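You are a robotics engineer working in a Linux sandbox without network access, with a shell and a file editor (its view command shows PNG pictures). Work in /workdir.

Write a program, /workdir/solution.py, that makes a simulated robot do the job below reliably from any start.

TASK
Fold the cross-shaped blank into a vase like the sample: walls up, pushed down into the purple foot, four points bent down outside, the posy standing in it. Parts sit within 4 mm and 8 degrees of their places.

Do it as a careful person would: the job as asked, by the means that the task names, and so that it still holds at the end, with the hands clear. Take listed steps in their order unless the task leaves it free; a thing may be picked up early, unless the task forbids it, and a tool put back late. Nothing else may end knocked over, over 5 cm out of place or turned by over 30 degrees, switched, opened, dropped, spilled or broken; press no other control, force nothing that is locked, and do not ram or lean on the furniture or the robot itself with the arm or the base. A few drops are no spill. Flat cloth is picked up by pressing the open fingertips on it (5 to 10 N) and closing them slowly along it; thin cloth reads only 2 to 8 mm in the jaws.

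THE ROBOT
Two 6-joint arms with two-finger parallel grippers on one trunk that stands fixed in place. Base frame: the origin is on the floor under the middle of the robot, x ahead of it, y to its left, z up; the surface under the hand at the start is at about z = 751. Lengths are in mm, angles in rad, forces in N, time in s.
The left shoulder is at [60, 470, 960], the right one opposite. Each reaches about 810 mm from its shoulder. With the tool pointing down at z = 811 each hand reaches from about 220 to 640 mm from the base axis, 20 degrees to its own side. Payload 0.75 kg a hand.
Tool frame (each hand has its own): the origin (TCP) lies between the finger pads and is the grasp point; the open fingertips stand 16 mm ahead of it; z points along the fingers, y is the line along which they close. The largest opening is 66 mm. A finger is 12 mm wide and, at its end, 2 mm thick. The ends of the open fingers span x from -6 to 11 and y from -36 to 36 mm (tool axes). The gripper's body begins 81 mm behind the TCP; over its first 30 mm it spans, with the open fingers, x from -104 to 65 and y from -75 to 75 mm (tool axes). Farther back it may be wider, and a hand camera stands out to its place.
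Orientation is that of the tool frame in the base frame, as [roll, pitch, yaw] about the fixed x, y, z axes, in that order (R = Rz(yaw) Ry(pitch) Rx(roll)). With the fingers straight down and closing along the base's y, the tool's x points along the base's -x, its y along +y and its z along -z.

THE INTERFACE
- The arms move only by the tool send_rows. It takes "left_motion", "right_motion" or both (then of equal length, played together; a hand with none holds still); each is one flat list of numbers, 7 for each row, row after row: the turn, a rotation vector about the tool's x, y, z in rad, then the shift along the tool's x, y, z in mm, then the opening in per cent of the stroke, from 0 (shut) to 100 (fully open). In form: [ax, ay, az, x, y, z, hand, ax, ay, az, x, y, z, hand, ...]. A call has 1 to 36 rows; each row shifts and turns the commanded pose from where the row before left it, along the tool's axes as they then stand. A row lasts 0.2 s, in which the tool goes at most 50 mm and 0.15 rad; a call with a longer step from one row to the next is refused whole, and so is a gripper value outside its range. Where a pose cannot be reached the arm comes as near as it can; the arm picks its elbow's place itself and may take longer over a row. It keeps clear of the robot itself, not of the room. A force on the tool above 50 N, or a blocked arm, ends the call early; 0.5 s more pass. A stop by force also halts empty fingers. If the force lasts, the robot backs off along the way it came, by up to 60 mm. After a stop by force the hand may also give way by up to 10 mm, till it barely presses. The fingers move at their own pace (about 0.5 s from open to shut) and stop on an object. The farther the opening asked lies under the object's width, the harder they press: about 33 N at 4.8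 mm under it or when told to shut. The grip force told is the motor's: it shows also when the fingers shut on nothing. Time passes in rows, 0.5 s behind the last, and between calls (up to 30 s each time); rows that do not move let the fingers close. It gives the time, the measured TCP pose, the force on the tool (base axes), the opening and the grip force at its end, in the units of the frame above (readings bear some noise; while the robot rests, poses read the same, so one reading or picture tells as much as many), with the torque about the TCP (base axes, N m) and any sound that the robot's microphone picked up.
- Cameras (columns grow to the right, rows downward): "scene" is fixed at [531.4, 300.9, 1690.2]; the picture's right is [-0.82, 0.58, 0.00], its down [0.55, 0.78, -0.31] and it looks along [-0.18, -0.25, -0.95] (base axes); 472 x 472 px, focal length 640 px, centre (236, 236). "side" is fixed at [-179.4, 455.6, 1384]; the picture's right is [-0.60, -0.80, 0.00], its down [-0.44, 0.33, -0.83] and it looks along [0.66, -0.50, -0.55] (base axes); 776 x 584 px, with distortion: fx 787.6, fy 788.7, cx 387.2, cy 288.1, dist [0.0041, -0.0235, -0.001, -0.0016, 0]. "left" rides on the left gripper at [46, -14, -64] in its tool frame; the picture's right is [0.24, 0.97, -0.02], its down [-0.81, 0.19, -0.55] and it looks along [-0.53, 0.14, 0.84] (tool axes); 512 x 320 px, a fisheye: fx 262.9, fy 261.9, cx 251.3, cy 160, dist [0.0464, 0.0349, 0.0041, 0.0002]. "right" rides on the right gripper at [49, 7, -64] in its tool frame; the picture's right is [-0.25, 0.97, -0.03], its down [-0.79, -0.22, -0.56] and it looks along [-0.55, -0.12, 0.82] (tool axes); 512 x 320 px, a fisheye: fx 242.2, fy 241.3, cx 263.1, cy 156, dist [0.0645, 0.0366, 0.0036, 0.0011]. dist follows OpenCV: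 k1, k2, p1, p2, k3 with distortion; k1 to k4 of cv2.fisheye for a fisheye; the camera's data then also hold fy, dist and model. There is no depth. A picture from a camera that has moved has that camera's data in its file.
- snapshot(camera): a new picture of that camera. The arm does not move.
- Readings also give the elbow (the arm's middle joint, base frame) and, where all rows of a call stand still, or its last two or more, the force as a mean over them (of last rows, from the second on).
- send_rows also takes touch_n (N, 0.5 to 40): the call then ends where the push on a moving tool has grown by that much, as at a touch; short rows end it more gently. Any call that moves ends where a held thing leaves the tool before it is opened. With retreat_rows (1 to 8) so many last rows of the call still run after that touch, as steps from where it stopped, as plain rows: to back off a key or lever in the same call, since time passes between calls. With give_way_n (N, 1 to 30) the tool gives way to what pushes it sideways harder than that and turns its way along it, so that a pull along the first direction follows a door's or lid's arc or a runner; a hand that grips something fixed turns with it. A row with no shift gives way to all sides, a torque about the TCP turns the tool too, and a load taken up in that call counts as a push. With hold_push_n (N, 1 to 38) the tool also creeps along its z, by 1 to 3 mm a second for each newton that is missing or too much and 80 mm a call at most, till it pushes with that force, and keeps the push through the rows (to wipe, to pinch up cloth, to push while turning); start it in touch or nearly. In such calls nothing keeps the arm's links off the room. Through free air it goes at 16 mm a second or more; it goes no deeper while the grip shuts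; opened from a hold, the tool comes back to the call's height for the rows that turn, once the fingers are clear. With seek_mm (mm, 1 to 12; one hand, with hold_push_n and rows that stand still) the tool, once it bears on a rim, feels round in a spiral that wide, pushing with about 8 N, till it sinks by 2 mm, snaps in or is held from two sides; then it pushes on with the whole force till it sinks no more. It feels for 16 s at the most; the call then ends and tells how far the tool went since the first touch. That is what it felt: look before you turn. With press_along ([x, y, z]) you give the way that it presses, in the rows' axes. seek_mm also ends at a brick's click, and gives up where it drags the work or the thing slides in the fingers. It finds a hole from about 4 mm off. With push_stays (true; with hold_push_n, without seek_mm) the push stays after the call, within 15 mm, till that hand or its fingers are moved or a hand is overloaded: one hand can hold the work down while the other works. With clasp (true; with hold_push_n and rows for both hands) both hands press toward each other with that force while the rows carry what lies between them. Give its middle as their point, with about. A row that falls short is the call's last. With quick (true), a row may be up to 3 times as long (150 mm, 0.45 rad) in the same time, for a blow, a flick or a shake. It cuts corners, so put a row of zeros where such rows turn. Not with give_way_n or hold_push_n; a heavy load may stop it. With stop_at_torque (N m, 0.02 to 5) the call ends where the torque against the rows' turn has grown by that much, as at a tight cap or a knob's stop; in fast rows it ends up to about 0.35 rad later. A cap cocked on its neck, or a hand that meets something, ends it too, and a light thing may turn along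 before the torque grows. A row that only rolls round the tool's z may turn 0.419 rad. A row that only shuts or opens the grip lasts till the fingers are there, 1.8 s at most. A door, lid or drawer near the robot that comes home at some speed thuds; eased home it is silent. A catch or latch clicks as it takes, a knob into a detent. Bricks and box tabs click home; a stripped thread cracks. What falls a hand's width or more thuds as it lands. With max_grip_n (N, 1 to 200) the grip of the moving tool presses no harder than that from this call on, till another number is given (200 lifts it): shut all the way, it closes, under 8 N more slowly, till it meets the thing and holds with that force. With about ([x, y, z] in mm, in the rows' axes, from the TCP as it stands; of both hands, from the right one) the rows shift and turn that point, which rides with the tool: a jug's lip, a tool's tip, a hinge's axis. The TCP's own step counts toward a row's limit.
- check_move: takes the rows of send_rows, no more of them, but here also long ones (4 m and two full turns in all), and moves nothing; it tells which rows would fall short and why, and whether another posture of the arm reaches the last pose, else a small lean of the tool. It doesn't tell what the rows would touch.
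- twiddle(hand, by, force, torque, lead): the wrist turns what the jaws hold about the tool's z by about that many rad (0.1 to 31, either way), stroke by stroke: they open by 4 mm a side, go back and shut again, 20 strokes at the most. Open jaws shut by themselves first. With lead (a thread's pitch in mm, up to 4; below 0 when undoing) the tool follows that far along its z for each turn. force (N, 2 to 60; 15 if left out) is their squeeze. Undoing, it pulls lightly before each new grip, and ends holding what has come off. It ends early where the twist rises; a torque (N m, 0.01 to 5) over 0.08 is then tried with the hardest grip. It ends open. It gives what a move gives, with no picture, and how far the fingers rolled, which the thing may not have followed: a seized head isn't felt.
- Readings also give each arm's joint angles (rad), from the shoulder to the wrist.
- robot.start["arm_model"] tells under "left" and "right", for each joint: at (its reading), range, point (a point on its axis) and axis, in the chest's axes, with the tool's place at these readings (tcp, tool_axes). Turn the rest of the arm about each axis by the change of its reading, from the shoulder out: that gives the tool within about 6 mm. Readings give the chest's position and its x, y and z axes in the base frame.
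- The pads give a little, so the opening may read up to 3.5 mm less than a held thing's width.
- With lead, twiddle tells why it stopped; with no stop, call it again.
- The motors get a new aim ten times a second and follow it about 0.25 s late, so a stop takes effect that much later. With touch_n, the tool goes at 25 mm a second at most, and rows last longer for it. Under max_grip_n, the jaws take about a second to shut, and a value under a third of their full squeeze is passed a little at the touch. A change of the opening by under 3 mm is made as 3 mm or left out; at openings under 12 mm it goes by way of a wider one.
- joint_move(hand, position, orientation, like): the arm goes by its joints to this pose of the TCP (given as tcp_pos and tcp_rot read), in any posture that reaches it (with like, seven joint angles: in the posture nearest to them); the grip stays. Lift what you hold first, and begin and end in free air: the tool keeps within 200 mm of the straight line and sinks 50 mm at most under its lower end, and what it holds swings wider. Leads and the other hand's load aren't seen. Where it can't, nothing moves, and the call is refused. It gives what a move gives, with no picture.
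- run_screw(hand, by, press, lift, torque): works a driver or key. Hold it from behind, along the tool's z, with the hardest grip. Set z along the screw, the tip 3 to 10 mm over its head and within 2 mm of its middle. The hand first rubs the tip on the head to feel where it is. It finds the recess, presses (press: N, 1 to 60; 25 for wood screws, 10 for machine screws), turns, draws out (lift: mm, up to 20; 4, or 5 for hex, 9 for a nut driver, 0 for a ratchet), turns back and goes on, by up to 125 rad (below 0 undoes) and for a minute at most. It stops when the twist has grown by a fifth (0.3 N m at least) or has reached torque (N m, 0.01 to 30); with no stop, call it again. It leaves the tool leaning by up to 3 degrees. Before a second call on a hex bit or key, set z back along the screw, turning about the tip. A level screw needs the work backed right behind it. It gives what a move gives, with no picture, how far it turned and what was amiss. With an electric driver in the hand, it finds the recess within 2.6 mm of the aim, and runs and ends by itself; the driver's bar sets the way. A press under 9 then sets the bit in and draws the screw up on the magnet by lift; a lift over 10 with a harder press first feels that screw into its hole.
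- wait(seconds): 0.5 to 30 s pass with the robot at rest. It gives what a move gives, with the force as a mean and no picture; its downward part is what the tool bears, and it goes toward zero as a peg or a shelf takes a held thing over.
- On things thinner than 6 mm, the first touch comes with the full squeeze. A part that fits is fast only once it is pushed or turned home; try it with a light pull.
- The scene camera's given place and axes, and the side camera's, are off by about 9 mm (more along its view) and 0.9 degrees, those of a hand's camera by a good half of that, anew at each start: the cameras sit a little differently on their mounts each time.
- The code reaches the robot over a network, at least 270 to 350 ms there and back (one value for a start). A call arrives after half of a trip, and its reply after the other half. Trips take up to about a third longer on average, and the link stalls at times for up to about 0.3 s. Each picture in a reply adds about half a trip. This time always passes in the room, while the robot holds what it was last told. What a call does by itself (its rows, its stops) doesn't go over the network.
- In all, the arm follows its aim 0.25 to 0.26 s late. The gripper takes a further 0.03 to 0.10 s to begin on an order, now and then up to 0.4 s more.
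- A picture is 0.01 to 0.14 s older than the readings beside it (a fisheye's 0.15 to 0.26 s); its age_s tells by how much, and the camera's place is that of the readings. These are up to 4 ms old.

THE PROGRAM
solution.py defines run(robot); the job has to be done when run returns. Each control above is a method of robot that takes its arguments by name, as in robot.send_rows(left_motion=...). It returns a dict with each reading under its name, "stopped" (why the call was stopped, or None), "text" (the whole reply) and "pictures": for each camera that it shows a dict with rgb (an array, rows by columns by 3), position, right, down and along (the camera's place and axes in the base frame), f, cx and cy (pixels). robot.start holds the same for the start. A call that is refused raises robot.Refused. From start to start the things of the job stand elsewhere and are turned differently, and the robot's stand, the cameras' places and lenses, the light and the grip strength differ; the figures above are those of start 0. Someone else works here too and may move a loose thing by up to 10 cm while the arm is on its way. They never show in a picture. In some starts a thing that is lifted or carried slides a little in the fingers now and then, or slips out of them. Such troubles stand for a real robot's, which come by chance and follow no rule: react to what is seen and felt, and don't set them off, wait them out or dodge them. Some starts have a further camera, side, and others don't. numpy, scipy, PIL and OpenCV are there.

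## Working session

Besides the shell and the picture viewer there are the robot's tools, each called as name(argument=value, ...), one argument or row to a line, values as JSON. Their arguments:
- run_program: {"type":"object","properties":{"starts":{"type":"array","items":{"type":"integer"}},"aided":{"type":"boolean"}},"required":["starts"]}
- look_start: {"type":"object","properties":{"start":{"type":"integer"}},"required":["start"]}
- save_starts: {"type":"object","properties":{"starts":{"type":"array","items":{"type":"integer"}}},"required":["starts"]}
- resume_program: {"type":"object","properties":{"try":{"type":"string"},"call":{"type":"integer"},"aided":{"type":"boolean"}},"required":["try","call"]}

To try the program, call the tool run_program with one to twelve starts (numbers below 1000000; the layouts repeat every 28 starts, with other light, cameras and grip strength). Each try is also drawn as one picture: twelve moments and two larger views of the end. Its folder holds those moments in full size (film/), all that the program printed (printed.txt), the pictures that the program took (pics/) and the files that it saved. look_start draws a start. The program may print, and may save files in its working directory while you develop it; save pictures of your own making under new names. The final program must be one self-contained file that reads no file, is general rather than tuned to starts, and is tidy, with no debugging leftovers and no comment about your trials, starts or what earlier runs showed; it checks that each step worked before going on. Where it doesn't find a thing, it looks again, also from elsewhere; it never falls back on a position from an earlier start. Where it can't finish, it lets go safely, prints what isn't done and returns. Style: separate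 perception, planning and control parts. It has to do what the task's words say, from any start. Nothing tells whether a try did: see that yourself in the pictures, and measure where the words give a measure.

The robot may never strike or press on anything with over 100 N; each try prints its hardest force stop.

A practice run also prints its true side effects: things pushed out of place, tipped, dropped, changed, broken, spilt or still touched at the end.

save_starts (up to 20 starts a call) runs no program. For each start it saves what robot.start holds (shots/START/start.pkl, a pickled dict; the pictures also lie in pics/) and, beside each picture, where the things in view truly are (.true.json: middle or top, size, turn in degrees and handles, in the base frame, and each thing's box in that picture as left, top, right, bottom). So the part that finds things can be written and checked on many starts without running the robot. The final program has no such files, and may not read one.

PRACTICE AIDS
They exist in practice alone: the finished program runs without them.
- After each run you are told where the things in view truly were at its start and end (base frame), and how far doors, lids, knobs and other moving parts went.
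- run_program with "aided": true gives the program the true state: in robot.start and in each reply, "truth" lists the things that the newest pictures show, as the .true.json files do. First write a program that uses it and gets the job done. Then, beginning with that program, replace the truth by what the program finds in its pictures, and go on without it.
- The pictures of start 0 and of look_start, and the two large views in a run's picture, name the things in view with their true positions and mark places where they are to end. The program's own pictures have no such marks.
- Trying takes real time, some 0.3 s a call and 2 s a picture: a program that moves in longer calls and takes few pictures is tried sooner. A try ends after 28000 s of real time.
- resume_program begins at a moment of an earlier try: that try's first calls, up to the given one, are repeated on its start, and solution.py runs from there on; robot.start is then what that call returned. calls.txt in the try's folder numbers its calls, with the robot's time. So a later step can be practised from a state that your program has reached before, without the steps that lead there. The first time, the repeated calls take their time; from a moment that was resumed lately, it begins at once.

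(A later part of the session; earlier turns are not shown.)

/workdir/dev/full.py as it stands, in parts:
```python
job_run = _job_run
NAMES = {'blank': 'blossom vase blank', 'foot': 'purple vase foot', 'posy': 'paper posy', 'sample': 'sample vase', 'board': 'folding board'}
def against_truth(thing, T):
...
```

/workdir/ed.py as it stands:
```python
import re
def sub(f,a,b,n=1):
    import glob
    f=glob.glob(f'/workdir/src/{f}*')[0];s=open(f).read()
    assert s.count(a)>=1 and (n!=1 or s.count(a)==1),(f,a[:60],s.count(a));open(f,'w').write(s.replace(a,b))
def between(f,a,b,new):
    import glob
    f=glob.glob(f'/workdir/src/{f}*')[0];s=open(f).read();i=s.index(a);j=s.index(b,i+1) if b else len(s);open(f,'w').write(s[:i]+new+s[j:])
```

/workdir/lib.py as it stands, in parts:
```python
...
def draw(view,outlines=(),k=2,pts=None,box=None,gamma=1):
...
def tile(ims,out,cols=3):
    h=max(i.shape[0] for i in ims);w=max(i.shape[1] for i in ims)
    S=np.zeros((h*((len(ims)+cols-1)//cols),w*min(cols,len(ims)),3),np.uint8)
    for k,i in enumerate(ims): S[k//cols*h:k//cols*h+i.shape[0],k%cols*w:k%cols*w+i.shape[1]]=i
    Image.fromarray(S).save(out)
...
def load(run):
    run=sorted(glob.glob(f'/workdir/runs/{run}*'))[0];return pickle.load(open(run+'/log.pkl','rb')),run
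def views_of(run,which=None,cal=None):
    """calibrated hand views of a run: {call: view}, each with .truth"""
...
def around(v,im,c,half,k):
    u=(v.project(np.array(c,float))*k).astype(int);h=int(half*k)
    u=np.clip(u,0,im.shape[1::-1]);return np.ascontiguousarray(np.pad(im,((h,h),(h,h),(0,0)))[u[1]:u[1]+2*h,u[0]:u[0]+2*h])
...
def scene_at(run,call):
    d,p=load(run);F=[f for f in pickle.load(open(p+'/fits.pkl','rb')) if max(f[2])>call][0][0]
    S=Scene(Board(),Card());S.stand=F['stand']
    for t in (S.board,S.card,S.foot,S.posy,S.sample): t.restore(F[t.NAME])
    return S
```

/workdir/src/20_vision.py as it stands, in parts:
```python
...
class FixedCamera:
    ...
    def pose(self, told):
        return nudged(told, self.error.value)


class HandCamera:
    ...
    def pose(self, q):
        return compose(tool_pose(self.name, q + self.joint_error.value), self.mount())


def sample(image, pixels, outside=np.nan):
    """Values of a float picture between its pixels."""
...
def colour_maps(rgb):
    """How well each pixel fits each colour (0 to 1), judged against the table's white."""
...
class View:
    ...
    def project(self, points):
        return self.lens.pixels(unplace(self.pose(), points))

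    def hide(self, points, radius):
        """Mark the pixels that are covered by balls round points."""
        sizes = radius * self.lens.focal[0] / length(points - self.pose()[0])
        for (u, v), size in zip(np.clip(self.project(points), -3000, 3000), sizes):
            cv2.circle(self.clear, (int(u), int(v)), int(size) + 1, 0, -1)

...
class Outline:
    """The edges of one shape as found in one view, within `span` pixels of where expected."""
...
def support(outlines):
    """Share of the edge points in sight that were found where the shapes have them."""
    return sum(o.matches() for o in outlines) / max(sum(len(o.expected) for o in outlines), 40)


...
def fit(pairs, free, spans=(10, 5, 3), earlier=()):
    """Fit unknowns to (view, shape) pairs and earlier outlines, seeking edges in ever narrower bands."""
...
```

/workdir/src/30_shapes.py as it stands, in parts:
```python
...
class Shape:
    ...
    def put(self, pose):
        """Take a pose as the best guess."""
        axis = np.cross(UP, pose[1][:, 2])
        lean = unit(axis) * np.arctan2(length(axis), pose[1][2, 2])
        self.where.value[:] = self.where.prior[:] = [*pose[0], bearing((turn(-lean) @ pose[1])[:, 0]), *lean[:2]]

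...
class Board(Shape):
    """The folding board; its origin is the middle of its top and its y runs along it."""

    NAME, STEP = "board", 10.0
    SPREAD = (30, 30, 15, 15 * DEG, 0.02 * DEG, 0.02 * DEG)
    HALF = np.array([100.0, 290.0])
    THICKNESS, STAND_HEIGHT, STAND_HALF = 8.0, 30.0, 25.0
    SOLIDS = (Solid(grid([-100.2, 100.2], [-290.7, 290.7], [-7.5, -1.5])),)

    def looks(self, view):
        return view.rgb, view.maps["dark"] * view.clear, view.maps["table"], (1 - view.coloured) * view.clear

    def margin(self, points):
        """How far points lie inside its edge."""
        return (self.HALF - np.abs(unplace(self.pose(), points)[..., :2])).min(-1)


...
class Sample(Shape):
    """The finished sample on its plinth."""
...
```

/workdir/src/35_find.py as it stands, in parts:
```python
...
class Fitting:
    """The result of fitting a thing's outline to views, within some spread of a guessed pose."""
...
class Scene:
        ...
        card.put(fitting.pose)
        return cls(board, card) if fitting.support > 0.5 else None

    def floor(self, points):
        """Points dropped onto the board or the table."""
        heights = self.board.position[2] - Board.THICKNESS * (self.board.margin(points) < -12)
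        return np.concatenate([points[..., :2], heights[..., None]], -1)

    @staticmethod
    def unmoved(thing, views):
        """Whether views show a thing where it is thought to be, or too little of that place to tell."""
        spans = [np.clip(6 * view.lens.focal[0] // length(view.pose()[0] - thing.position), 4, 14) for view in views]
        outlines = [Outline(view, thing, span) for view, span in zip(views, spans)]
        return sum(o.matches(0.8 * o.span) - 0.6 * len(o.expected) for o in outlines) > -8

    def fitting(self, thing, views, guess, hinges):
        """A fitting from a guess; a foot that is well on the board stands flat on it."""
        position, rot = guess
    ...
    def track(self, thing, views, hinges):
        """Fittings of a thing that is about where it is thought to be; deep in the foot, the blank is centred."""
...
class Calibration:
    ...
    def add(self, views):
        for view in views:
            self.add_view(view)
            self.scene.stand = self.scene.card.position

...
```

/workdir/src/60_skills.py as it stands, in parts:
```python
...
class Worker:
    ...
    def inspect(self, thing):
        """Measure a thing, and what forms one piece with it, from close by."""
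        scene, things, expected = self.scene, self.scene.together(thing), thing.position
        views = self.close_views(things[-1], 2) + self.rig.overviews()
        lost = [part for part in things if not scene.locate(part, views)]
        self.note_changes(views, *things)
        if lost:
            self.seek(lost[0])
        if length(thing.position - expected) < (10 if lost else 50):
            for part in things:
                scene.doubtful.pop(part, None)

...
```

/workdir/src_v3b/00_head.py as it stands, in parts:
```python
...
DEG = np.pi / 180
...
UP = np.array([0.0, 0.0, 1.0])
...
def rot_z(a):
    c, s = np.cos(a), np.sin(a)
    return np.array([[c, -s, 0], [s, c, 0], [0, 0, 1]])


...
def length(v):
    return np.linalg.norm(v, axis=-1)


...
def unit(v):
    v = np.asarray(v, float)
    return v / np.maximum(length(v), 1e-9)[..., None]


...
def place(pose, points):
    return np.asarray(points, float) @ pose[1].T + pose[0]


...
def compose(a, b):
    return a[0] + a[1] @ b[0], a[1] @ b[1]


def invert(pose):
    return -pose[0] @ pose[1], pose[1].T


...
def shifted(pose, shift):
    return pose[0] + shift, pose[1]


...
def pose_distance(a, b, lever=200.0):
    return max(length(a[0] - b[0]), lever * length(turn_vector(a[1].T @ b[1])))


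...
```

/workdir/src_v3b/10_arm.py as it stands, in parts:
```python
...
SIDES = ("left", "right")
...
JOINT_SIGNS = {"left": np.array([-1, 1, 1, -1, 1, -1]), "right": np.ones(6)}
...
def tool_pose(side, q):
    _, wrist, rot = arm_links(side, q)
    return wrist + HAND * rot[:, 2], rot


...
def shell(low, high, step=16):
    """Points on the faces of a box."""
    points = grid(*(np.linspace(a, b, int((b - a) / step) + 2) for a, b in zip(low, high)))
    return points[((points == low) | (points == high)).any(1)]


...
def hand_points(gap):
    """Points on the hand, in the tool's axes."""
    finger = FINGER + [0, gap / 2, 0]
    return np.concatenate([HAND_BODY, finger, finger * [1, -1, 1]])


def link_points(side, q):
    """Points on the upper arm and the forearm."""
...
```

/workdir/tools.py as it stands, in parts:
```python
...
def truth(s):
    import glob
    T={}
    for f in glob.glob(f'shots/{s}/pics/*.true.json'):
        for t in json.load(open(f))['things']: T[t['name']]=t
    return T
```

```bash
cd /workdir && cat nq.sh; head -12 runs/039_start11016/notes.txt | cut -c1-260; cat > t12.py <<'E'
from lib import *
d,p=load('039_start11016')
F=pickle.load(open(p+'/fits.pkl','rb'))[0];print(F[1:3])
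V=views_of('039_start11016',F[2]);S=Sample()
t=[t for t in d[0][2]['truth'] if t['name']=='sample vase'][0];print(t)
S.put((np.array([*t['centre'][:2],t['centre'][2]-t['size'][2]/2]),rot_z(t['yaw']*DEG)))
ims=[around(v,draw(v,[Outline(v,S,3)],k=2.5),S.position+40*UP,70,2.5) for v in V.values()]
tile(ims,'v/a.png',4)
last=None
for i,(n,k,r) in enumerate(d):
    T={t['name']:t for t in r.get('truth') or []}
    if 'sample vase' in T and 'folding board' in T:
        c=np.r_[T['sample vase']['centre'],T['folding board']['centre'],T['folding board']['yaw']]
        if last is None or np.abs(c-last).max()>1.1: print(i,n,c);last=c
E
python t12.py
```

```text
# compact notes: RUN from to
grep -v "CAL\|refit" runs/$1/notes.txt | awk -v a=$2 -v b=$3 '{n=substr($1,2,length($1)-2)+0} n>=a&&n<=b' | uniq -f1 | sed -E 's/, /,/g; s/\.[0-9]([],])/\1/g; s/ b\[[^]]*\]//; s/ loc / /' | cut -c1-130
[20] #0 LOST 0.36 sample [0.0, 0.0, 0.0] y0 t0.0 ERR [-425.0, 265.0, -752.5] y-5 T0
[20] SETBACK the sample was not found
[43] #1 loc 0.95 sample [425.4, -271.0, 752.4] y-175 t0.8 ERR [0.2, -4.7, -0.1] y-0 T0
[43] #2 loc 0.98 foot [463.1, -45.8, 750.8] y-156 t10.6 ERR [3.5, -5.7, -1.0] y-0 T11
[43] #3 loc 0.84 posy [304.4, -193.6, 753.8] y-184 t0.1 ERR [1.7, -5.9, 0.8] y-2 T0
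[63] CAL {'left': ([0.00491, 7e-05, -0.00403, -0.03755, -0.0204, 0.04197], [1.82115, 1.88841, -0.98883, -0.0055, -0.00325, 0.00871]), 'right': ([-0.00574, 0.00597, -0.00425, -0.02383, 0.02279, -0.04422], [3.01993, 3.42213, -7.50004, -0.00457, -0.01562, -0.0105
[63] cal board [353.9, -29.3, 753.4] y4 t0.0 ERR [0.9, -4.3, 0.4] y-1 T0
[63] cal blank [339.1, 120.2, 784.1] y14 t0.1 b[0, 0, 0, 0, 0, 0, 0, 0] ERR [3.1, -3.8, 1.1] y-0 T0 B[0, 0, 0, 0, 0, 0, 0, 0]
[63] cal foot [460.8, -45.7, 752.6] y-157 t11.2 ERR [1.4, -5.5, 0.8] y-1 T11
[63] cal posy [303.1, -193.3, 753.8] y-184 t0.1 ERR [0.5, -5.8, 0.8] y-2 T0
[71] AT left Fold [-11, 16, 150, -107, 56, 75]
[73] shut 0.0 31.7
('sample', [5, 6, 8, 10, 12, 16, 18, 20])
{'name': 'sample vase', 'centre': [425.0, -265.0, 850.0], 'size': [108.0, 108.0, 195.0], 'yaw': -85.0, 'tilt': 0, 'foot_top_z': [753.0, 948.0]}
0 start [ 425. -265.  850.  353.  -25.  764.  -85.]
130 send_rows [ 425. -274.  850.  354.  -36.  764.  -85.]
```

View /workdir/v/a.png

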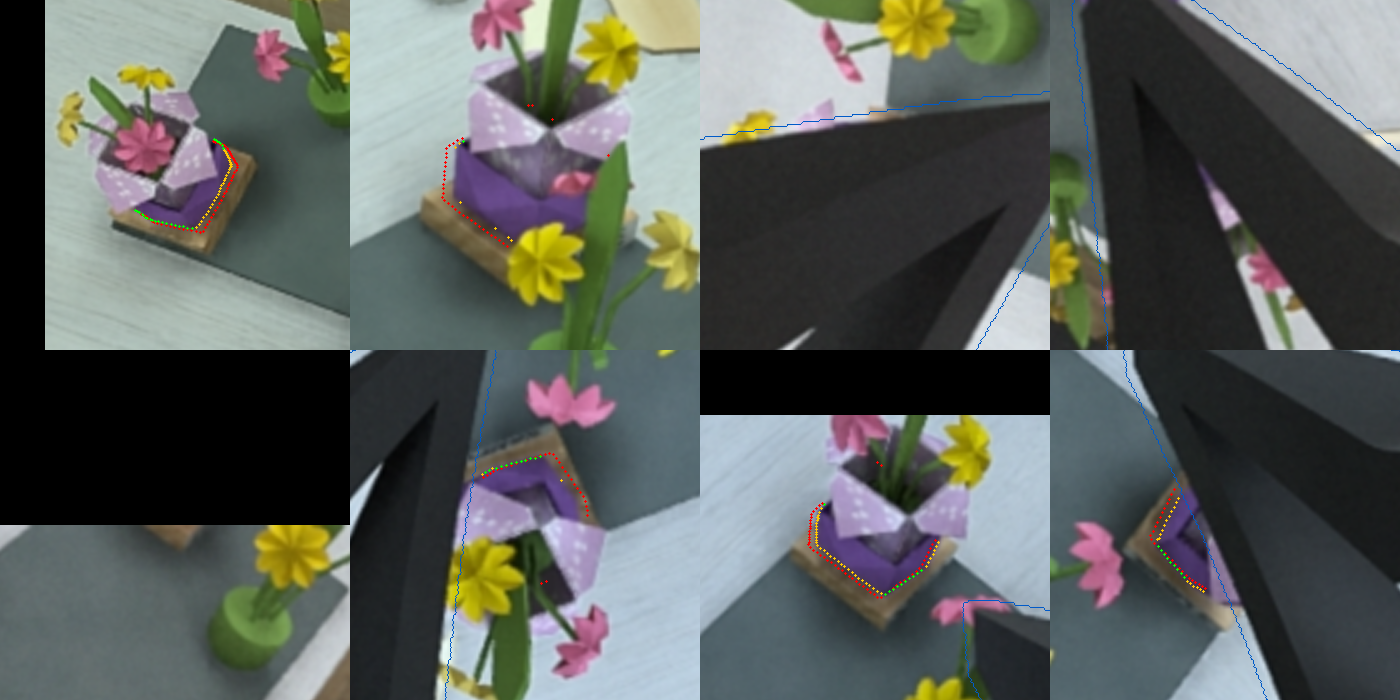

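```bash
cd /workdir && bash nq.sh 039_start11016 64 160; cat tr.py | head -30; python tr.py 039_start11016 "range(122,137)" cw
```

```text
[71] AT left Fold [-11,16,150,-107,56,75]
[73] shut 0.0 31.7
[76] #4 0.93 blank [341,118,791] y15 t14.9 ERR [2,-3,0] y-0 T16 B[0,-1,0,0,0,0,0,0]
[88] #5 0.92 blank [345,122,784] y-91 t0.4 ERR [2,-3,1] y-0 T0 B[0,58,1,0,0,0,0,0]
[93] AT left Fold [-6,23,133,-81,61,62]
[95] shut 0.0 31.4
[98] #6 0.93 blank [346,119,792] y-92 t15.7 ERR [2,-4,0] y-1 T16 B[0,56,-1,0,0,0,0,0]
[110] #7 0.92 blank [342,125,783] y179 t0.2 ERR [3,-3,0] y-1 T0 B[0,56,60,0,0,0,0,0]
[116] AT left Fold [-5,23,134,-81,61,63]
[118] shut 0.0 33.4
[121] #8 0.90 blank [343,123,791] y179 t15.4 ERR [3,-3,-0] y-1 T16 B[0,56,60,-1,0,0,0,0]
[133] #9 0.94 blank [345,123,783] y90 t0.3 ERR [3,-3,0] y-0 T0 B[0,51,60,59,0,0,0,0]
[133] MOVED posy [303,-193,753] y-184 t0.1 ERR [-0,4,0] y-2 T0
[133] #10 0.89 posy [303,-203,753] y-183 t0.1 ERR [0,-5,0] y-1 T0
[139] #11 0.87 posy [304,-202,753] y175 t0.3 ERR [0,-4,0] y-3 T0
[139] MOVED foot [460,-45,752] y-157 t11.2 ERR [0,3,0] y-2 T10
[139] #12 1.00 foot [463,-54,750] y-155 t10.0 ERR [2,-5,-0] y0 T10
[145] #13 1.00 foot [462,-53,752] y-156 t10.8 ERR [2,-4,0] y-1 T10
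[149] AT left Fold [-5,22,134,-81,61,63]
[151] shut 0.0 32.9
[154] #14 0.92 blank [345,121,792] y90 t15.2 ERR [2,-3,0] y-0 T15 B[-1,51,59,58,0,0,0,0]
from lib import *
d,p=load(sys.argv[1]);C=eval(re.findall(r'CAL (.*)',open(p+'/notes.txt').read())[-1]) if 'CAL' in open(p+'/notes.txt').read() else None
for i in eval('np.r_['+sys.argv[2]+']'):
    n,k,r=d[i];w=sys.argv[3] if sys.argv[3:] else 'c'
    s=[x for x in SIDES if x+'_motion' in k]
    o=f'{i} {k.get("camera","") or n[:1]}'
    if s:
        s=s[0];m=np.reshape(k[s+'_motion'],(-1,7));q=joint_angles(s,read_pose(r,s),np.delete(r[s+"_joint angles"],2)*JOINT_SIGNS[s]);P=tool_pose(s,q+(C[s][0] if C else 0))
        o+=f'{s[0]}{len(m)} tip{place(P,FINGERTIP).round().astype(int).tolist()} g{r[s+"_finger_gap"]:.0f} {(r["stopped"] or "")[:60]}'
        if 'q' in w: o+=f'q{(q/DEG).round().astype(int).tolist()}'
        if 'F' in w: o+=f'F{np.round(r[s+"_ft_force"]).astype(int).tolist()}'
        if 'x' in w: o+=' '+' '.join(l for l in r['text'].split('\n') if not re.match(r'(left|right)(_| joints allow)|time|chest|Truth|truth',l))[:330]
    T={t['name']:t for t in (r.get('truth') or [])}
    for c,nm in (('c','blossom vase blank'),('f','purple vase foot'),('p','paper posy'),('s','sample vase')):
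        if c in w and nm in T: t=T[nm];o+=f" {c}{[int(x) for x in t['centre']]} y{t['yaw']:.0f} t{t['tilt']}"
    for c,nm in (('w','wall'),('o','point')):
        if c in w: o+=' '+c+str([round(T.get(f'blossom vase blank {x} {nm}',{'now':999})['now']) for x in ('right','back','left','front')])
    print(o.replace(', ',' '))
122 sl26 tip[343 122 832] g0  c[341 114 786] y-90 t4 w[51 60 104 0]
123 w c[341 114 786] y-90 t4 w[51 60 104 0]
124 sl26 tip[383 124 835] g0  c[341 128 787] y-180 t8 w[51 60 65 0]
125 sl3 tip[384 124 835] g56  c[342 127 783] y-180 t0 w[51 60 59 0]
126 sl10 tip[408 124 910] g56  c[342 127 783] y-180 t0 w[51 60 59 0]
127 sl6 tip[376 199 939] g56  c[342 127 783] y-180 t0 w[51 60 59 0]
128 sl3 tip[375 199 939] g66  c[342 127 783] y-180 t0 w[51 60 59 0]
129 left c[342 127 783] y-180 t0 w[51 60 59 0]
130 sl13 tip[251 137 936] g66  c[342 127 783] y-180 t0 w[51 60 59 0]
131 left c[342 127 783] y-180 t0 w[51 60 59 0]
132 scene c[342 127 783] y-180 t0 w[51 60 59 0]
133 side c[342 127 783] y-180 t0 w[51 60 59 0]
134 sl11 tip[237 -132 938] g66  c[342 127 783] y-180 t0 w[51 60 59 0]
135 left c[342 127 783] y-180 t0 w[51 60 59 0]
136 sl34 tip[363 -142 949] g66  c[342 127 783] y-180 t0 w[51 60 59 0]
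```

```bash
cd /workdir && python - <<'E'
from ed import *
sub('35','''    @staticmethod
    def unmoved(''','''    def follow_board(self, views):
        """Measure the board anew in views from the room: it can slide, with the stand and the sample on it."""
        board, before = self.board, self.board.pose()
        board.put(before)
        board.where.spread[:] = Fitting.GROUNDED
        outlines = fit([(view, board) for view in views if view.gap is None], [board.where])
        if support(outlines) < 0.5 or pose_distance(before, board.pose()) < 2.5:
            board.put(before)
        change = compose(board.pose(), invert(before))
        self.stand = place(change, self.stand)
        self.sample.put(compose(change, self.sample.pose()))

    @staticmethod
    def unmoved(''')
sub('60','''        lost = [part for part in things''','''        scene.follow_board(views)
        lost = [part for part in things''')
E
cat > t13.py <<'E'
from lib import *
for run in sorted(sum((glob.glob('runs/'+a+'*') for a in sys.argv[1:]),[])):
    d,p=load(run[5:]);F=[f for f in pickle.load(open(p+'/fits.pkl','rb')) if len(f[2])<=4 and not f[4]]
    S=scene_at(run[5:],max(F[0][2])-1);b0=S.board.position;T0=None;E=[];M=0;seen=set()
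    V=views_of(run[5:],{c for f in F for c in f[2] if d[c][1]['camera'] not in SIDES})
    C=eval(re.findall(r'CAL (.*)',open(p+'/notes.txt').read())[-1])
    for f in F:
        if max(f[2]) in seen: continue
        seen.add(max(f[2]));vs=[V[c] for c in f[2] if c in V]
        r=[x[2] for x in d[:max(f[2])] if 'left_joint angles' in x[2]][-1]
        for v in vs:
            for s in SIDES:
                q=np.delete(r[s+'_joint angles'],2)*JOINT_SIGNS[s]+C[s][0]
                v.hide(place(tool_pose(s,q),hand_points(r[s+'_finger_gap'])),13);v.hide(link_points(s,q),27)
        S.follow_board(vs);T=np.array(vs[-1].truth['folding board']['centre'])
        T0=np.array([t for t in d[0][2]['truth'] if t['name']=='folding board'][0]['centre'])
        E.append(length(S.board.position-b0-(T-T0)));M=max(M,length(T-T0))
    print(run[5:],len(E),'true max',round(M,1),'est',round(length(S.board.position-b0),1),'max err',round(max(E),1),flush=True)
E
python t13.py 039 034 > /tmp/o1.txt 2>&1 & python t13.py 035 032 >/tmp/o2.txt 2>&1; wait; cat /tmp/o1.txt /tmp/o2.txt
```

```text
034_start139 16 true max 0 est 0.0 max err 0.0
034_start167 13 true max 0 est 0.0 max err 0.0
034_start195 23 true max 0 est 0.0 max err 0.0
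032_start111 10 true max 0 est 0.0 max err 0.0
032_start32 21 true max 0 est 0.0 max err 0.0
032_start38 19 true max 1.4 est 0.0 max err 1.4
032_start40 20 true max 0 est 0.0 max err 0.0
032_start48 13 true max 0 est 0.0 max err 0.0
035_start104 12 true max 2.2 est 0.0 max err 2.2
035_start391 14 true max 0 est 0.0 max err 0.0
035_start57 13 true max 3.6 est 3.3 max err 0.3
035_start62 12 true max 0 est 0.0 max err 0.0
035_start65 12 true max 0 est 0.0 max err 0.0
035_start72 14 true max 0 est 0.0 max err 0.0
035_start77 14 true max 0 est 0.0 max err 0.0
035_start86 16 true max 1.4 est 0.0 max err 1.4
```

```bash
cd /workdir; grep -n "follow_board" src/*.py; cat /tmp/o1.txt; free -m | head -2; for r in 039_start11016 039_start154024 039_start42008; do python t13.py $r; done
```

```text
src/35_find.py:115:    def follow_board(self, views):
src/60_skills.py:112:        scene.follow_board(views)
034_start139 16 true max 0 est 0.0 max err 0.0
034_start167 13 true max 0 est 0.0 max err 0.0
034_start195 23 true max 0 est 0.0 max err 0.0
               total        used        free      shared  buff/cache   available
Mem:            3983         287        3754          13         131        3696
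039_start11016 15 true max 11.0 est 10.3 max err 1.0
039_start154024 13 true max 0 est 0.0 max err 0.0
039_start42008 13 true max 0 est 0.0 max err 0.0
```

```bash
cd /workdir && cat ps.py; grep -h "sunk\|SETBACK" runs/039_start126019/notes.txt | head; cat > t14.py <<'E'
from lib import *
ims=[]
for run in sorted(sum((glob.glob('runs/'+a+'*') for a in sys.argv[1:]),[])):
    txt=open(run+'/notes.txt').read();d,_=load(run[5:])
    for m in re.finditer(r'\[(\d+)\] sunk (.*)',txt):
        c=int(m[1]);S=[i for i in range(c,min(c+9,len(d))) if d[i][0]=='snapshot' and d[i][1]['camera'] in SIDES][:2]
        if len(S)<2: continue
        P=[list(d[i][2]['pictures'].values())[0]['rgb'] for i in S]
        M=[colour_maps(cv2.GaussianBlur(np.float32(p),(0,0),.6)) for p in P]
        iou=lambda a,b:np.minimum(a,b).sum()/np.maximum(a,b).sum()
        fz=[[t['centre'][2] for x in d[:i+1] for t in (x[2].get('truth') or []) if t['name']=='purple vase foot'][-1:] for i in (c,*S)]
        print(run[5:],c,m[2],'purple',round(iou(M[0]['purple'],M[1]['purple']),2),[int(m['purple'].sum()) for m in M],'lilac',round(iou(M[0]['lilac'],M[1]['lilac']),2),'both',round(iou(*[m['lilac']+m['purple'] for m in M]),2),fz)
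        if '126019' in run or '039_start42008' in run: ims+=P
    del d
tile(ims[:8],'v/a.png',4)
E
python t14.py 039 035 034 032
```

```text
from lib import *
for run in sorted(sum((glob.glob('runs/'+a+'*') for a in sys.argv[1:]),[])):
    try: d,p=load(run[5:])
    except Exception: continue
    N=open(p+'/notes.txt').read()
    for m in re.finditer(r'\[(\d+)\] AT (\w+) Press (.*)\n(?:.*\n)*?\[(\d+)\] (sunk .*|SETBACK.*)',N):
        a,side,b=int(m[1]),m[2],int(m[4]);T={}
        def tr(i):
            T={}
            for n,k,r in d[max(i-40,0):i+1]: T.update({t['name']:t for t in (r.get('truth') or [])})
            return T
        T=tr(b)
        if not T: print(run[5:],m[5]);continue
        c,f=T['blossom vase blank'],T['purple vase foot'];R=read_pose(d[b][2],side)[1]
        k=round((bearing(R[:,0])-c['yaw']*DEG)/QUARTER);W=np.roll(['right','back','left','front'],-k)
        pts=[round(-T[f'blossom vase blank {w} point']['now']) for w in W]
        Fm=max(d[i][2][side+'_ft_force'][2] for i in range(a,b+1) if d[i][0]=='send_rows')
        lift=[round(tr(i)['purple vase foot']['centre'][2]-f['centre'][2]) for i in range(b+1,min(b+9,len(d)))]
        print(run[5:].replace('_start',' '),side[0],m[5][5:].replace(' ',''),'c',round(c['centre'][2]-f['centre'][2]+14),'cam',round(bearing(R[:,0])/DEG),str(pts).replace(' ',''),f'F{Fm:.0f}',str(lift).replace(' ',''))
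[260] sunk [1.3, 0.5, 16.7]
[300] SETBACK the blank was not found
[408] SETBACK the right hand is held up
[451] SETBACK the blank was not found
[486] SETBACK the blank was not found
[522] SETBACK the blank was not found
[563] SETBACK the blank was not found
032_start111 166 [-3.6, -0.7, 3.3] purple 0.06 [17612, 10891] lilac 0.53 both 0.65 [[780.0], [780.0], [780.0]]
032_start32 221 [-5.7, -7.5, -0.4] purple 0.02 [10953, 732] lilac 0.39 both 0.45 [[778.0], [778.0], [778.0]]
032_start38 218 [-1.7, -3.8, -1.2] purple 0.13 [7226, 3952] lilac 0.43 both 0.52 [[774.0], [774.0], [774.0]]
032_start40 219 [-5.1, -7.8, -1.9] purple 0.07 [6901, 5317] lilac 0.41 both 0.5 [[771.0], [771.0], [771.0]]
032_start48 203 [-2.2, 3.9, -3.2] purple 0.11 [8013, 3538] lilac 0.21 both 0.28 [[782.0], [781.0], [781.0]]
034_start139 188 [-2.1, -0.7, 1.3] purple 0.14 [6880, 4568] lilac 0.43 both 0.53 [[780.0], [780.0], [780.0]]
034_start167 188 [-1.8, 0.1, 2.2] purple 0.07 [7366, 6260] lilac 0.36 both 0.45 [[780.0], [780.0], [780.0]]
034_start195 207 [-0.3, -1.7, 13.2] purple 0.11 [6446, 5040] lilac 0.69 both 0.72 [[780.0], [780.0], [824.0]]
034_start58 439 [-5.7, -4.8, -0.6] purple 0.11 [18902, 5002] lilac 0.26 both 0.33 [[786.0], [786.0], [786.0]]
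034_start76 220 [-5.1, 6.2, -1.8] purple 0.15 [5987, 1946] lilac 0.27 both 0.34 [[781.0], [781.0], [781.0]]
035_start104 232 [-3.3, 3.6, -0.5] purple 0.07 [6024, 3202] lilac 0.3 both 0.37 [[781.0], [781.0], [781.0]]
035_start391 182 [-2.8, -5.0, 0.3] purple 0.09 [10155, 6323] lilac 0.31 both 0.42 [[780.0], [780.0], [780.0]]
035_start57 257 [-1.2, -2.6, 0.4] purple 0.06 [10510, 3886] lilac 0.22 both 0.3 [[767.0], [777.0], [767.0]]
035_start62 212 [-0.7, -3.2, 0.2] purple 0.08 [11800, 2439] lilac 0.4 both 0.48 [[776.0], [781.0], [775.0]]
035_start65 222 [-0.3, -0.3, 0.2] purple 0.12 [8875, 5147] lilac 0.4 both 0.47 [[768.0], [768.0], [768.0]]
035_start72 268 [-1.0, -0.3, 0.5] purple 0.02 [10803, 4513] lilac 0.26 both 0.36 [[780.0], [788.0], [780.0]]
035_start77 272 [-1.4, -0.7, -0.0] purple 0.0 [8409, 86] lilac 0.44 both 0.53 [[785.0], [783.0], [783.0]]
035_start86 324 [-1.6, -0.4, 0.7] purple 0.17 [11523, 3635] lilac 0.37 both 0.41 [[786.0], [786.0], [786.0]]
039_start11016 255 [-4.9, -4.3, 0.4] purple 0.08 [6623, 5252] lilac 0.28 both 0.33 [[771.0], [771.0], [771.0]]
039_start11016 289 [1.4, 1.3, 1.5] purple 0.14 [6808, 5074] lilac 0.31 both 0.36 [[771.0], [771.0], [771.0]]
039_start126019 260 [1.3, 0.5, 16.7] purple 0.41 [9663, 12464] lilac 0.54 both 0.62 [[771.0], [771.0], [798.0]]
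039_start154024 252 [-5.0, -7.6, 0.2] purple 0.18 [10957, 5381] lilac 0.42 both 0.5 [[767.0], [767.0], [767.0]]
039_start42008 249 [-3.9, 4.7, -1.4] purple 0.12 [8345, 3908] lilac 0.34 both 0.4 [[774.0], [774.0], [774.0]]
```

View /workdir/v/a.png

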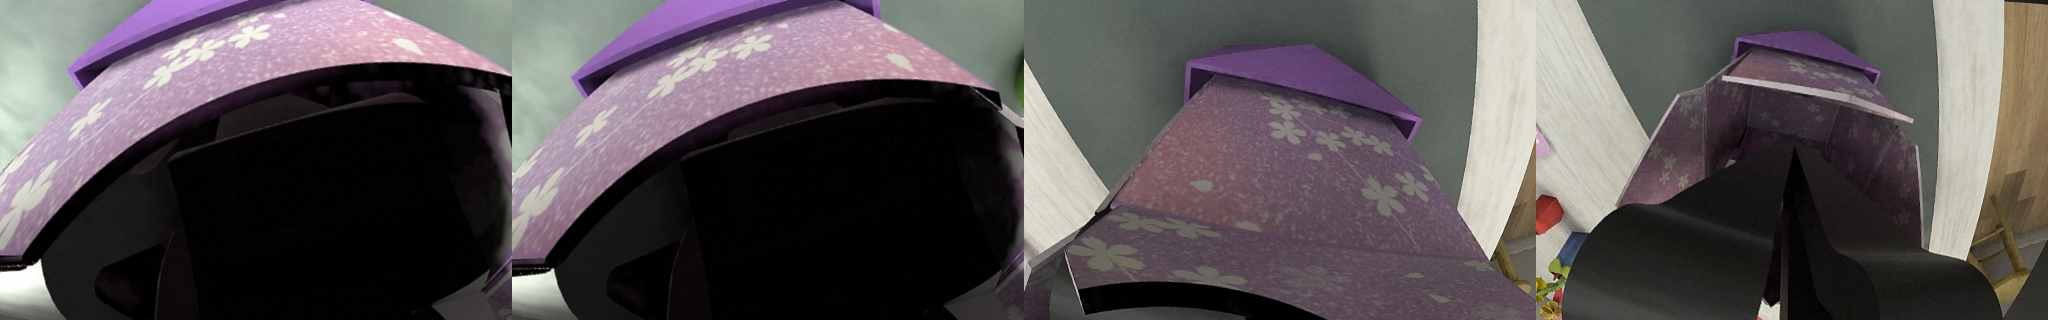

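```bash
cd /workdir && cat > t14.py <<'E'
from lib import *
for run in sorted(sum((glob.glob('runs/'+a+'*') for a in sys.argv[1:]),[])):
    txt=open(run+'/notes.txt').read()
    for m in re.finditer(r'\[(\d+)\] sunk (.*)',txt):
        c=int(m[1]);V=[v for v in views_of(run[5:],range(c,c+9)).values() if v.gap is not None][:2]
        S=scene_at(run[5:],c);F=S.track(S.foot,V[1:],())
        print(run[5:],c,[(round(f.support,2),round(f.score,2),(f.pose[0]-S.foot.position).round().tolist()) for f in F],S.unmoved(S.foot,V[1:]),V[1].truth['purple vase foot']['centre'][2]-V[0].truth['purple vase foot']['centre'][2],flush=True)
E
python t14.py 039 035 034 032 | sed 's/np.float64//g;s/np.float32//g'; python tr.py 034_start195 "range(203,218)" cfoF;  python tr.py 039_start126019 "range(256,270)" cfoF
```

```text
032_start111 166 [(0.92, (0.26), [1.0, -1.0, 0.0]), (0.2, (0.06), [1.0, -7.0, 0.0])] True 0.0
032_start32 221 [(0.03, (0.0), [0.0, 0.0, -2.0]), (0.0, (0.0), [-10.0, -5.0, -2.0])] True 0.0
032_start38 218 [(0.2, (0.03), [2.0, 3.0, -2.0]), (0.0, (0.0), [20.0, 5.0, 0.0])] True 0.0
032_start40 219 [(0.92, (0.13), [-3.0, -3.0, -1.0]), (0.37, (0.06), [-3.0, -9.0, -1.0])] True 0.0
032_start48 203 [(1.0, (0.18), [1.0, 5.0, -3.0]), (0.25, (0.05), [1.0, -0.0, -3.0])] False 0.0
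034_start139 188 [(1.0, (0.07), [3.0, 4.0, -0.0]), (0.27, (0.07), [2.0, -3.0, -0.0])] True 0.0
034_start167 188 [(0.96, (0.19), [1.0, -0.0, -0.0]), (0.31, (0.12), [0.0, -8.0, -0.0])] True 0.0
034_start195 207 [(0.04, (0.0), [1.0, -1.0, -6.0]), (0.0, (0.0), [0.0, 15.0, -6.0])] True 44.0
034_start58 439 [(0.92, (0.19), [-3.0, 3.0, -1.0]), (0.07, (0.01), [-5.0, 6.0, -1.0])] True 0.0
034_start76 220 [(0.95, (0.04), [-0.0, 4.0, -2.0]), (0.02, (0.01), [6.0, -5.0, -2.0])] True 0.0
035_start104 232 [(0.94, (0.26), [2.0, 4.0, 0.0]), (0.69, (0.19), [2.0, 5.0, -0.0])] True 0.0
035_start391 182 [(0.99, (0.15), [4.0, 5.0, 0.0]), (0.99, (0.15), [4.0, 5.0, 0.0])] False 0.0
035_start57 257 [(0.99, (0.03), [4.0, 4.0, 0.0]), (0.07, (0.03), [-5.0, 5.0, -0.0])] False -10.0
035_start62 212 [(0.57, (0.0), [-1.0, 3.0, -0.0]), (0.3, (-0.0), [-2.0, 3.0, -0.0])] True -6.0
035_start65 222 [(0.99, (0.14), [-2.0, 3.0, 0.0]), (0.25, (0.09), [-14.0, 4.0, -0.0])] True 0.0
035_start72 268 [(0.85, (0.1), [3.0, 1.0, 0.0]), (0.85, (0.1), [3.0, 1.0, 0.0])] True -8.0
035_start77 272 [(0.0, (-0.0), [0.0, 0.0, -0.0]), (0.0, (0.0), [10.0, -5.0, -0.0])] True 0.0
035_start86 324 [(0.28, (-0.01), [4.0, -0.0, -0.0]), (0.0, (0.0), [-5.0, 5.0, -0.0])] False 0.0
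039_start11016 255 [(0.5, (0.05), [-1.0, -2.0, 0.0]), (0.0, (0.0), [5.0, 5.0, 0.0])] True 0.0
039_start11016 289 [(0.68, (0.07), [-3.0, 0.0, 0.0]), (0.2, (0.04), [1.0, 1.0, 0.0])] True 0.0
039_start126019 260 [(0.03, (0.0), [1.0, -4.0, -0.0]), (0.0, (0.0), [-5.0, 5.0, -0.0])] False 27.0
039_start154024 252 [(0.96, (0.08), [2.0, 3.0, 0.0]), (0.32, (0.04), [0.0, 7.0, -0.0])] True 0.0
039_start42008 249 [(0.95, (0.11), [1.0, 3.0, 0.0]), (0.95, (0.11), [1.0, 3.0, 0.0])] True 0.0
203 sr2 tip[318 -58 796] g0 F[6 7 29] c[315 -64 793] y3 t11 f[320 -64 779] y5 t0 o[0 -10 0 -9]
204 sr2 tip[318 -58 796] g0 F[-4 -8 26] c[315 -64 793] y3 t11 f[320 -64 779] y5 t0 o[0 -14 0 -10]
205 sr2 tip[318 -58 796] g0 F[3 2 30] c[315 -64 793] y4 t11 f[320 -64 779] y5 t0 o[0 -18 0 -12]
206 sr2 tip[316 -61 789] g0 F[5 6 30] c[312 -66 784] y5 t31 f[320 -66 780] y5 t0 o[0 -17 -5 0]
207 sr2 tip[317 -60 788] g0 F[4 5 37] c[313 -66 784] y5 t30 f[320 -66 780] y5 t0 o[0 -17 -6 0]
208 sr4 tip[318 -59 788] g0 F[-5 -12 9] c[314 -65 783] y5 t28 f[320 -65 780] y5 t0 o[0 -17 -4 0]
209 right c[314 -65 783] y5 t28 f[320 -65 780] y5 t0 o[0 -17 -3 0]
210 sr3 tip[319 -57 788] g2 F[-4 -7 8] c[315 -65 783] y5 t27 f[320 -65 780] y5 t0 o[0 -17 -2 -9]
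211 sr3 tip[320 -57 788] g2 F[-4 -7 8] c[315 -65 783] y5 t27 f[320 -64 780] y5 t0 o[0 -17 -2 -9]
212 sr9 tip[316 -59 832] g2 F[1 -1 -6] c[311 -64 827] y5 t27 f[317 -64 823] y5 t0 o[0 -17 -2 -9]
213 right c[311 -64 828] y5 t27 f[317 -64 824] y5 t0 o[0 -17 -2 -9]
214 sr11 tip[315 -60 916] g2 F[0 0 -6] c[310 -64 911] y5 t27 f[315 -64 907] y5 t0 o[0 -17 -2 -9]
215 sl4 tip[284 469 1050] g66 F[-5 1 -5] c[310 -64 911] y5 t27 f[315 -64 907] y5 t0 o[0 -17 -2 -8]
216 sr6 tip[240 -35 950] g2 F[3 5 -4] c[235 -39 945] y6 t27 f[241 -39 941] y6 t0 o[0 -17 -2 -8]
217 sr3 tip[240 -35 952] g2 F[2 2 -3] c[235 -38 947] y6 t27 f[240 -38 943] y6 t1 o[0 -17 -2 -8]
256 sr2 tip[347 -28 774] g0 F[5 9 21] c[347 -33 762] y-165 t0 f[345 -32 771] y-75 t0 o[-15 -56 -58 -50]
257 sr2 tip[346 -28 774] g0 F[-1 -3 36] c[347 -33 762] y-166 t0 f[345 -32 771] y-76 t0 o[-16 -56 -58 -50]
258 sr2 tip[346 -28 773] g0 F[0 -2 38] c[347 -33 761] y-166 t1 f[345 -32 771] y-76 t0 o[-16 -56 -58 -50]
259 sr2 tip[346 -28 773] g0 F[-3 -6 39] c[347 -33 761] y-166 t1 f[345 -32 771] y-76 t0 o[-16 -56 -59 -50]
260 sr2 tip[346 -28 772] g0 F[1 0 42] c[346 -33 760] y-166 t1 f[345 -32 771] y-76 t0 o[-16 -56 -59 -50]
261 sr5 tip[347 -28 771] g0 F[-2 -6 25] c[347 -32 759] y-166 t0 f[345 -32 771] y-76 t0 o[-16 -55 -59 -51]
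262 right c[347 -32 759] y-166 t0 f[346 -32 771] y-76 t0 o[-16 -55 -59 -51]
263 sr3 tip[349 -26 770] g2 F[0 0 20] c[348 -29 758] y-167 t1 f[346 -28 771] y-77 t0 o[-18 -54 -56 -52]
264 sr3 tip[349 -26 769] g0 F[-4 -7 19] c[346 -30 757] y-167 t0 f[345 -29 771] y-77 t0 o[-19 -53 -54 -51]
265 sr9 tip[344 -33 796] g0 F[-1 0 -6] c[342 -35 784] y-166 t1 f[342 -34 798] y-76 t1 o[-18 -50 -56 -52]
266 right c[342 -35 784] y-166 t1 f[342 -34 798] y-76 t1 o[-18 -50 -56 -52]
267 sr12 tip[346 -32 882] g0 F[1 0 -6] c[345 -33 871] y-167 t1 f[344 -32 884] y-77 t1 o[-18 -50 -56 -52]
268 sl4 tip[286 465 1055] g66 F[1 2 4] c[345 -33 871] y-167 t1 f[344 -32 884] y-77 t1 o[-18 -50 -56 -51]
269 sr7 tip[439 -103 916] g0 F[11 9 -1] c[443 -110 758] y179 t2 f[443 -110 771] y-91 t0 o[-6 -31 -33 -28]
```

```bash
cd /workdir && cat > t14.py <<'E'
from lib import *
def stray(view,foot,lift=0):
    room=np.zeros(view.clear.shape,np.uint8);pose=shifted(foot.pose(),-lift*UP)
    for h in np.arange(0,111,10):
        half=np.interp(h,(0,37,45,78,110),(46,42,37,39,56))
        px=view.project(place(pose,shell([-half,-half,h],[half,half,h+10],12)))
        cv2.fillConvexPoly(room,cv2.convexHull(np.clip(px,-3000,3000).astype(np.int32)),1)
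    m=np.maximum(view.maps['lilac'],view.maps['purple'])*view.clear
    return (m*(1-room)).sum()/max(m.sum(),1),room
ims=[]
for run in sorted(sum((glob.glob('runs/'+a+'*') for a in sys.argv[1:]),[])):
    txt=open(run+'/notes.txt').read()
    for m in re.finditer(r'\[(\d+)\] sunk (.*)',txt):
        c=int(m[1]);V=[v for v in views_of(run[5:],range(c,c+9)).values() if v.gap is not None][:2]
        S=scene_at(run[5:],c)
        print(run[5:],c,f'{stray(V[1],S.foot)[0]:.2f} simcling {stray(V[0],S.foot,47)[0]:.2f}',V[1].truth['purple vase foot']['centre'][2]-V[0].truth['purple vase foot']['centre'][2],flush=True)
        im=V[1].rgb.astype(np.uint8);cv2.drawContours(im,cv2.findContours(stray(V[1],S.foot)[1],cv2.RETR_LIST,cv2.CHAIN_APPROX_NONE)[0],-1,(255,255,0),2);ims.append(cv2.resize(im,None,fx=.5,fy=.5))
tile(ims,'v/a.png',6)
E
python t14.py 039 035 034 032
```

```text
032_start111 166 0.04 simcling 0.05 0.0
032_start32 221 0.00 simcling 0.00 0.0
032_start38 218 0.00 simcling 0.02 0.0
032_start40 219 0.01 simcling 0.00 0.0
032_start48 203 0.00 simcling 0.02 0.0
034_start139 188 0.09 simcling 0.10 0.0
034_start167 188 0.08 simcling 0.08 0.0
034_start195 207 0.27 simcling 0.31 44.0
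034_start58 439 0.00 simcling 0.05 0.0
034_start76 220 0.00 simcling 0.02 0.0
035_start104 232 0.00 simcling 0.00 0.0
035_start391 182 0.17 simcling 0.23 0.0
035_start57 257 0.00 simcling 0.00 -10.0
035_start62 212 0.00 simcling 0.00 -6.0
035_start65 222 0.00 simcling 0.02 0.0
035_start72 268 0.00 simcling 0.01 -8.0
035_start77 272 0.00 simcling 0.00 0.0
035_start86 324 0.00 simcling 0.02 0.0
039_start11016 255 0.03 simcling 0.05 0.0
039_start11016 289 0.01 simcling 0.04 0.0
039_start126019 260 0.00 simcling 0.00 27.0
039_start154024 252 0.00 simcling 0.02 0.0
039_start42008 249 0.00 simcling 0.03 0.0
```

View /workdir/v/a.png

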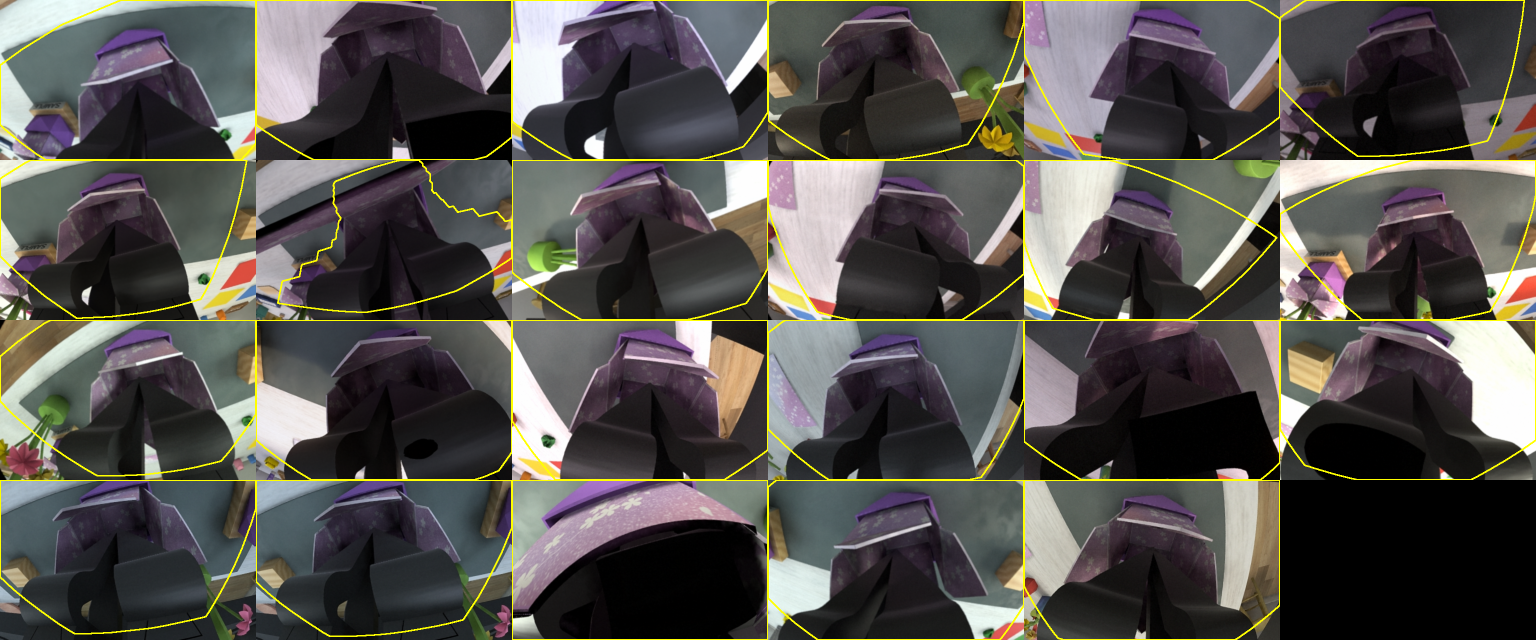

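```bash
cd /workdir && cat > t14.py <<'E'
from lib import *
def rides(a,b,s=3):
    vase=np.maximum(a.maps['lilac'],a.maps['purple'])*cv2.erode(a.clear,np.ones((15,15)))
    L=[np.log(v.rgb.mean(2)+12) for v in (a,b)]
    x,y=[unit((vase*(cv2.GaussianBlur(l,(0,0),s)-cv2.GaussianBlur(l,(0,0),2*s))).ravel()) for l in L]
    return x@y
for run in sorted(sum((glob.glob('runs/'+a+'*') for a in sys.argv[1:]),[])):
    txt=open(run+'/notes.txt').read()
    for m in re.finditer(r'\[(\d+)\] sunk (.*)',txt):
        c=int(m[1]);V=[v for v in views_of(run[5:],range(c,c+18)).values() if v.gap is not None][:4]
        print(run[5:],c,[f'{rides(*V[:2],s):.2f}' for s in (1.5,3,5)],[v.truth['purple vase foot']['centre'][2]-V[0].truth['purple vase foot']['centre'][2] for v in V[1:]],[f'{rides(*V[1:3],s):.2f}' for s in (1.5,3,5)] if '195' in run else '',flush=True)
E
python t14.py 039 035 034 032 | tr -d "'"; python tr.py 034_start195 "range(217,224)" cf; python tr.py 035_start57 "range(256,265)" cfoF
```

```text
032_start111 166 [-0.03, -0.12, -0.18] [0.0, 0.0, 0.0] 
032_start32 221 [-0.04, -0.01, -0.01] [0.0, 0.0, 0.0] 
032_start38 218 [0.03, 0.05, 0.03] [0.0, 0.0, 0.0] 
032_start40 219 [0.06, 0.05, 0.16] [0.0, 0.0, 0.0] 
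032_start48 203 [-0.18, -0.34, -0.24] [0.0, 0.0, 0.0] 
034_start139 188 [-0.01, -0.03, -0.20] [0.0, 0.0, 0.0] 
034_start167 188 [0.05, 0.13, 0.33] [0.0, 0.0, 0.0] 
034_start195 207 [-0.02, -0.07, 0.05] [44.0, 163.0, 170.0] [0.38, 0.74, 0.85]
034_start58 439 [0.00, 0.03, 0.10] [0.0, 0.0, 0.0] 
034_start76 220 [-0.02, -0.03, 0.03] [0.0, 0.0, 0.0] 
035_start104 232 [-0.06, -0.31, -0.38] [0.0, 0.0, 0.0] 
035_start391 182 [0.02, -0.09, -0.26] [0.0, 0.0, 0.0] 
035_start57 257 [0.02, 0.28, 0.39] [-10.0, -10.0, -10.0] 
035_start62 212 [-0.10, -0.03, 0.04] [-6.0, -6.0, -6.0] 
035_start65 222 [0.01, 0.02, 0.03] [0.0, 0.0, 0.0] 
035_start72 268 [-0.01, -0.02, -0.08] [-8.0, -8.0, -8.0] 
035_start77 272 [0.02, 0.04, 0.00] [0.0, 0.0, 0.0] 
035_start86 324 [-0.02, -0.09, -0.15] [0.0, 0.0, 0.0] 
039_start11016 255 [0.01, 0.04, 0.11] [0.0, 0.0, 0.0] 
039_start11016 289 [0.01, 0.08, 0.16] [0.0, 0.0, 0.0] 
039_start126019 260 [0.09, 0.07, 0.05] [27.0, 0.0, 0.0] 
039_start154024 252 [0.01, 0.07, 0.14] [0.0, 0.0, 0.0] 
039_start42008 249 [-0.15, -0.33, -0.33] [0.0, 0.0, 0.0] 
217 sr3 tip[240 -35 952] g2  c[235 -38 947] y6 t27 f[240 -38 943] y6 t1
218 right c[235 -38 947] y6 t27 f[240 -38 943] y6 t1
219 sr16 tip[380 -60 959] g2  c[375 -62 957] y-75 t77 f[374 -63 950] y-59 t49
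220 sr3 tip[380 -59 959] g2  c[376 -61 956] y-76 t77 f[375 -62 949] y-59 t49
221 right c[376 -61 957] y-76 t77 f[375 -62 950] y-59 t49
222 scene c[377 -61 956] y-75 t77 f[376 -62 950] y-59 t49
223 side c[376 -61 957] y-76 t77 f[375 -62 950] y-59 t49
256 sr2 tip[306 -7 758] g0 F[2 4 10] c[303 -8 753] y-7 t0 f[302 -8 767] y173 t0 o[-1 -43 -20 -35]
257 sr2 tip[309 -3 757] g0 F[-4 -9 22] c[304 -5 753] y-7 t0 f[304 -5 767] y173 t0 o[0 -42 -20 -38]
258 sr5 tip[312 1 767] g0 F[1 1 -6] c[307 -2 763] y-7 t1 f[306 -2 777] y173 t1 o[0 -41 -20 -38]
259 right c[307 -2 763] y-7 t1 f[306 -2 777] y173 t1 o[0 -41 -20 -38]
260 sr3 tip[312 3 769] g2 F[5 8 -5] c[307 1 764] y-7 t1 f[307 0 777] y173 t1 o[0 -34 -20 -32]
261 sr3 tip[312 3 769] g0 F[2 4 -6] c[306 1 753] y-8 t0 f[307 1 767] y172 t0 o[0 -20 -20 -19]
262 sr9 tip[310 1 815] g0 F[0 0 -6] c[306 1 753] y-8 t0 f[307 1 767] y172 t0 o[0 -20 -20 -19]
263 right c[306 1 753] y-8 t0 f[307 1 767] y172 t0 o[0 -20 -20 -19]
264 sr11 tip[311 1 901] g0 F[2 2 -4] c[306 1 753] y-8 t0 f[307 1 767] y172 t0 o[0 -20 -20 -19]
```

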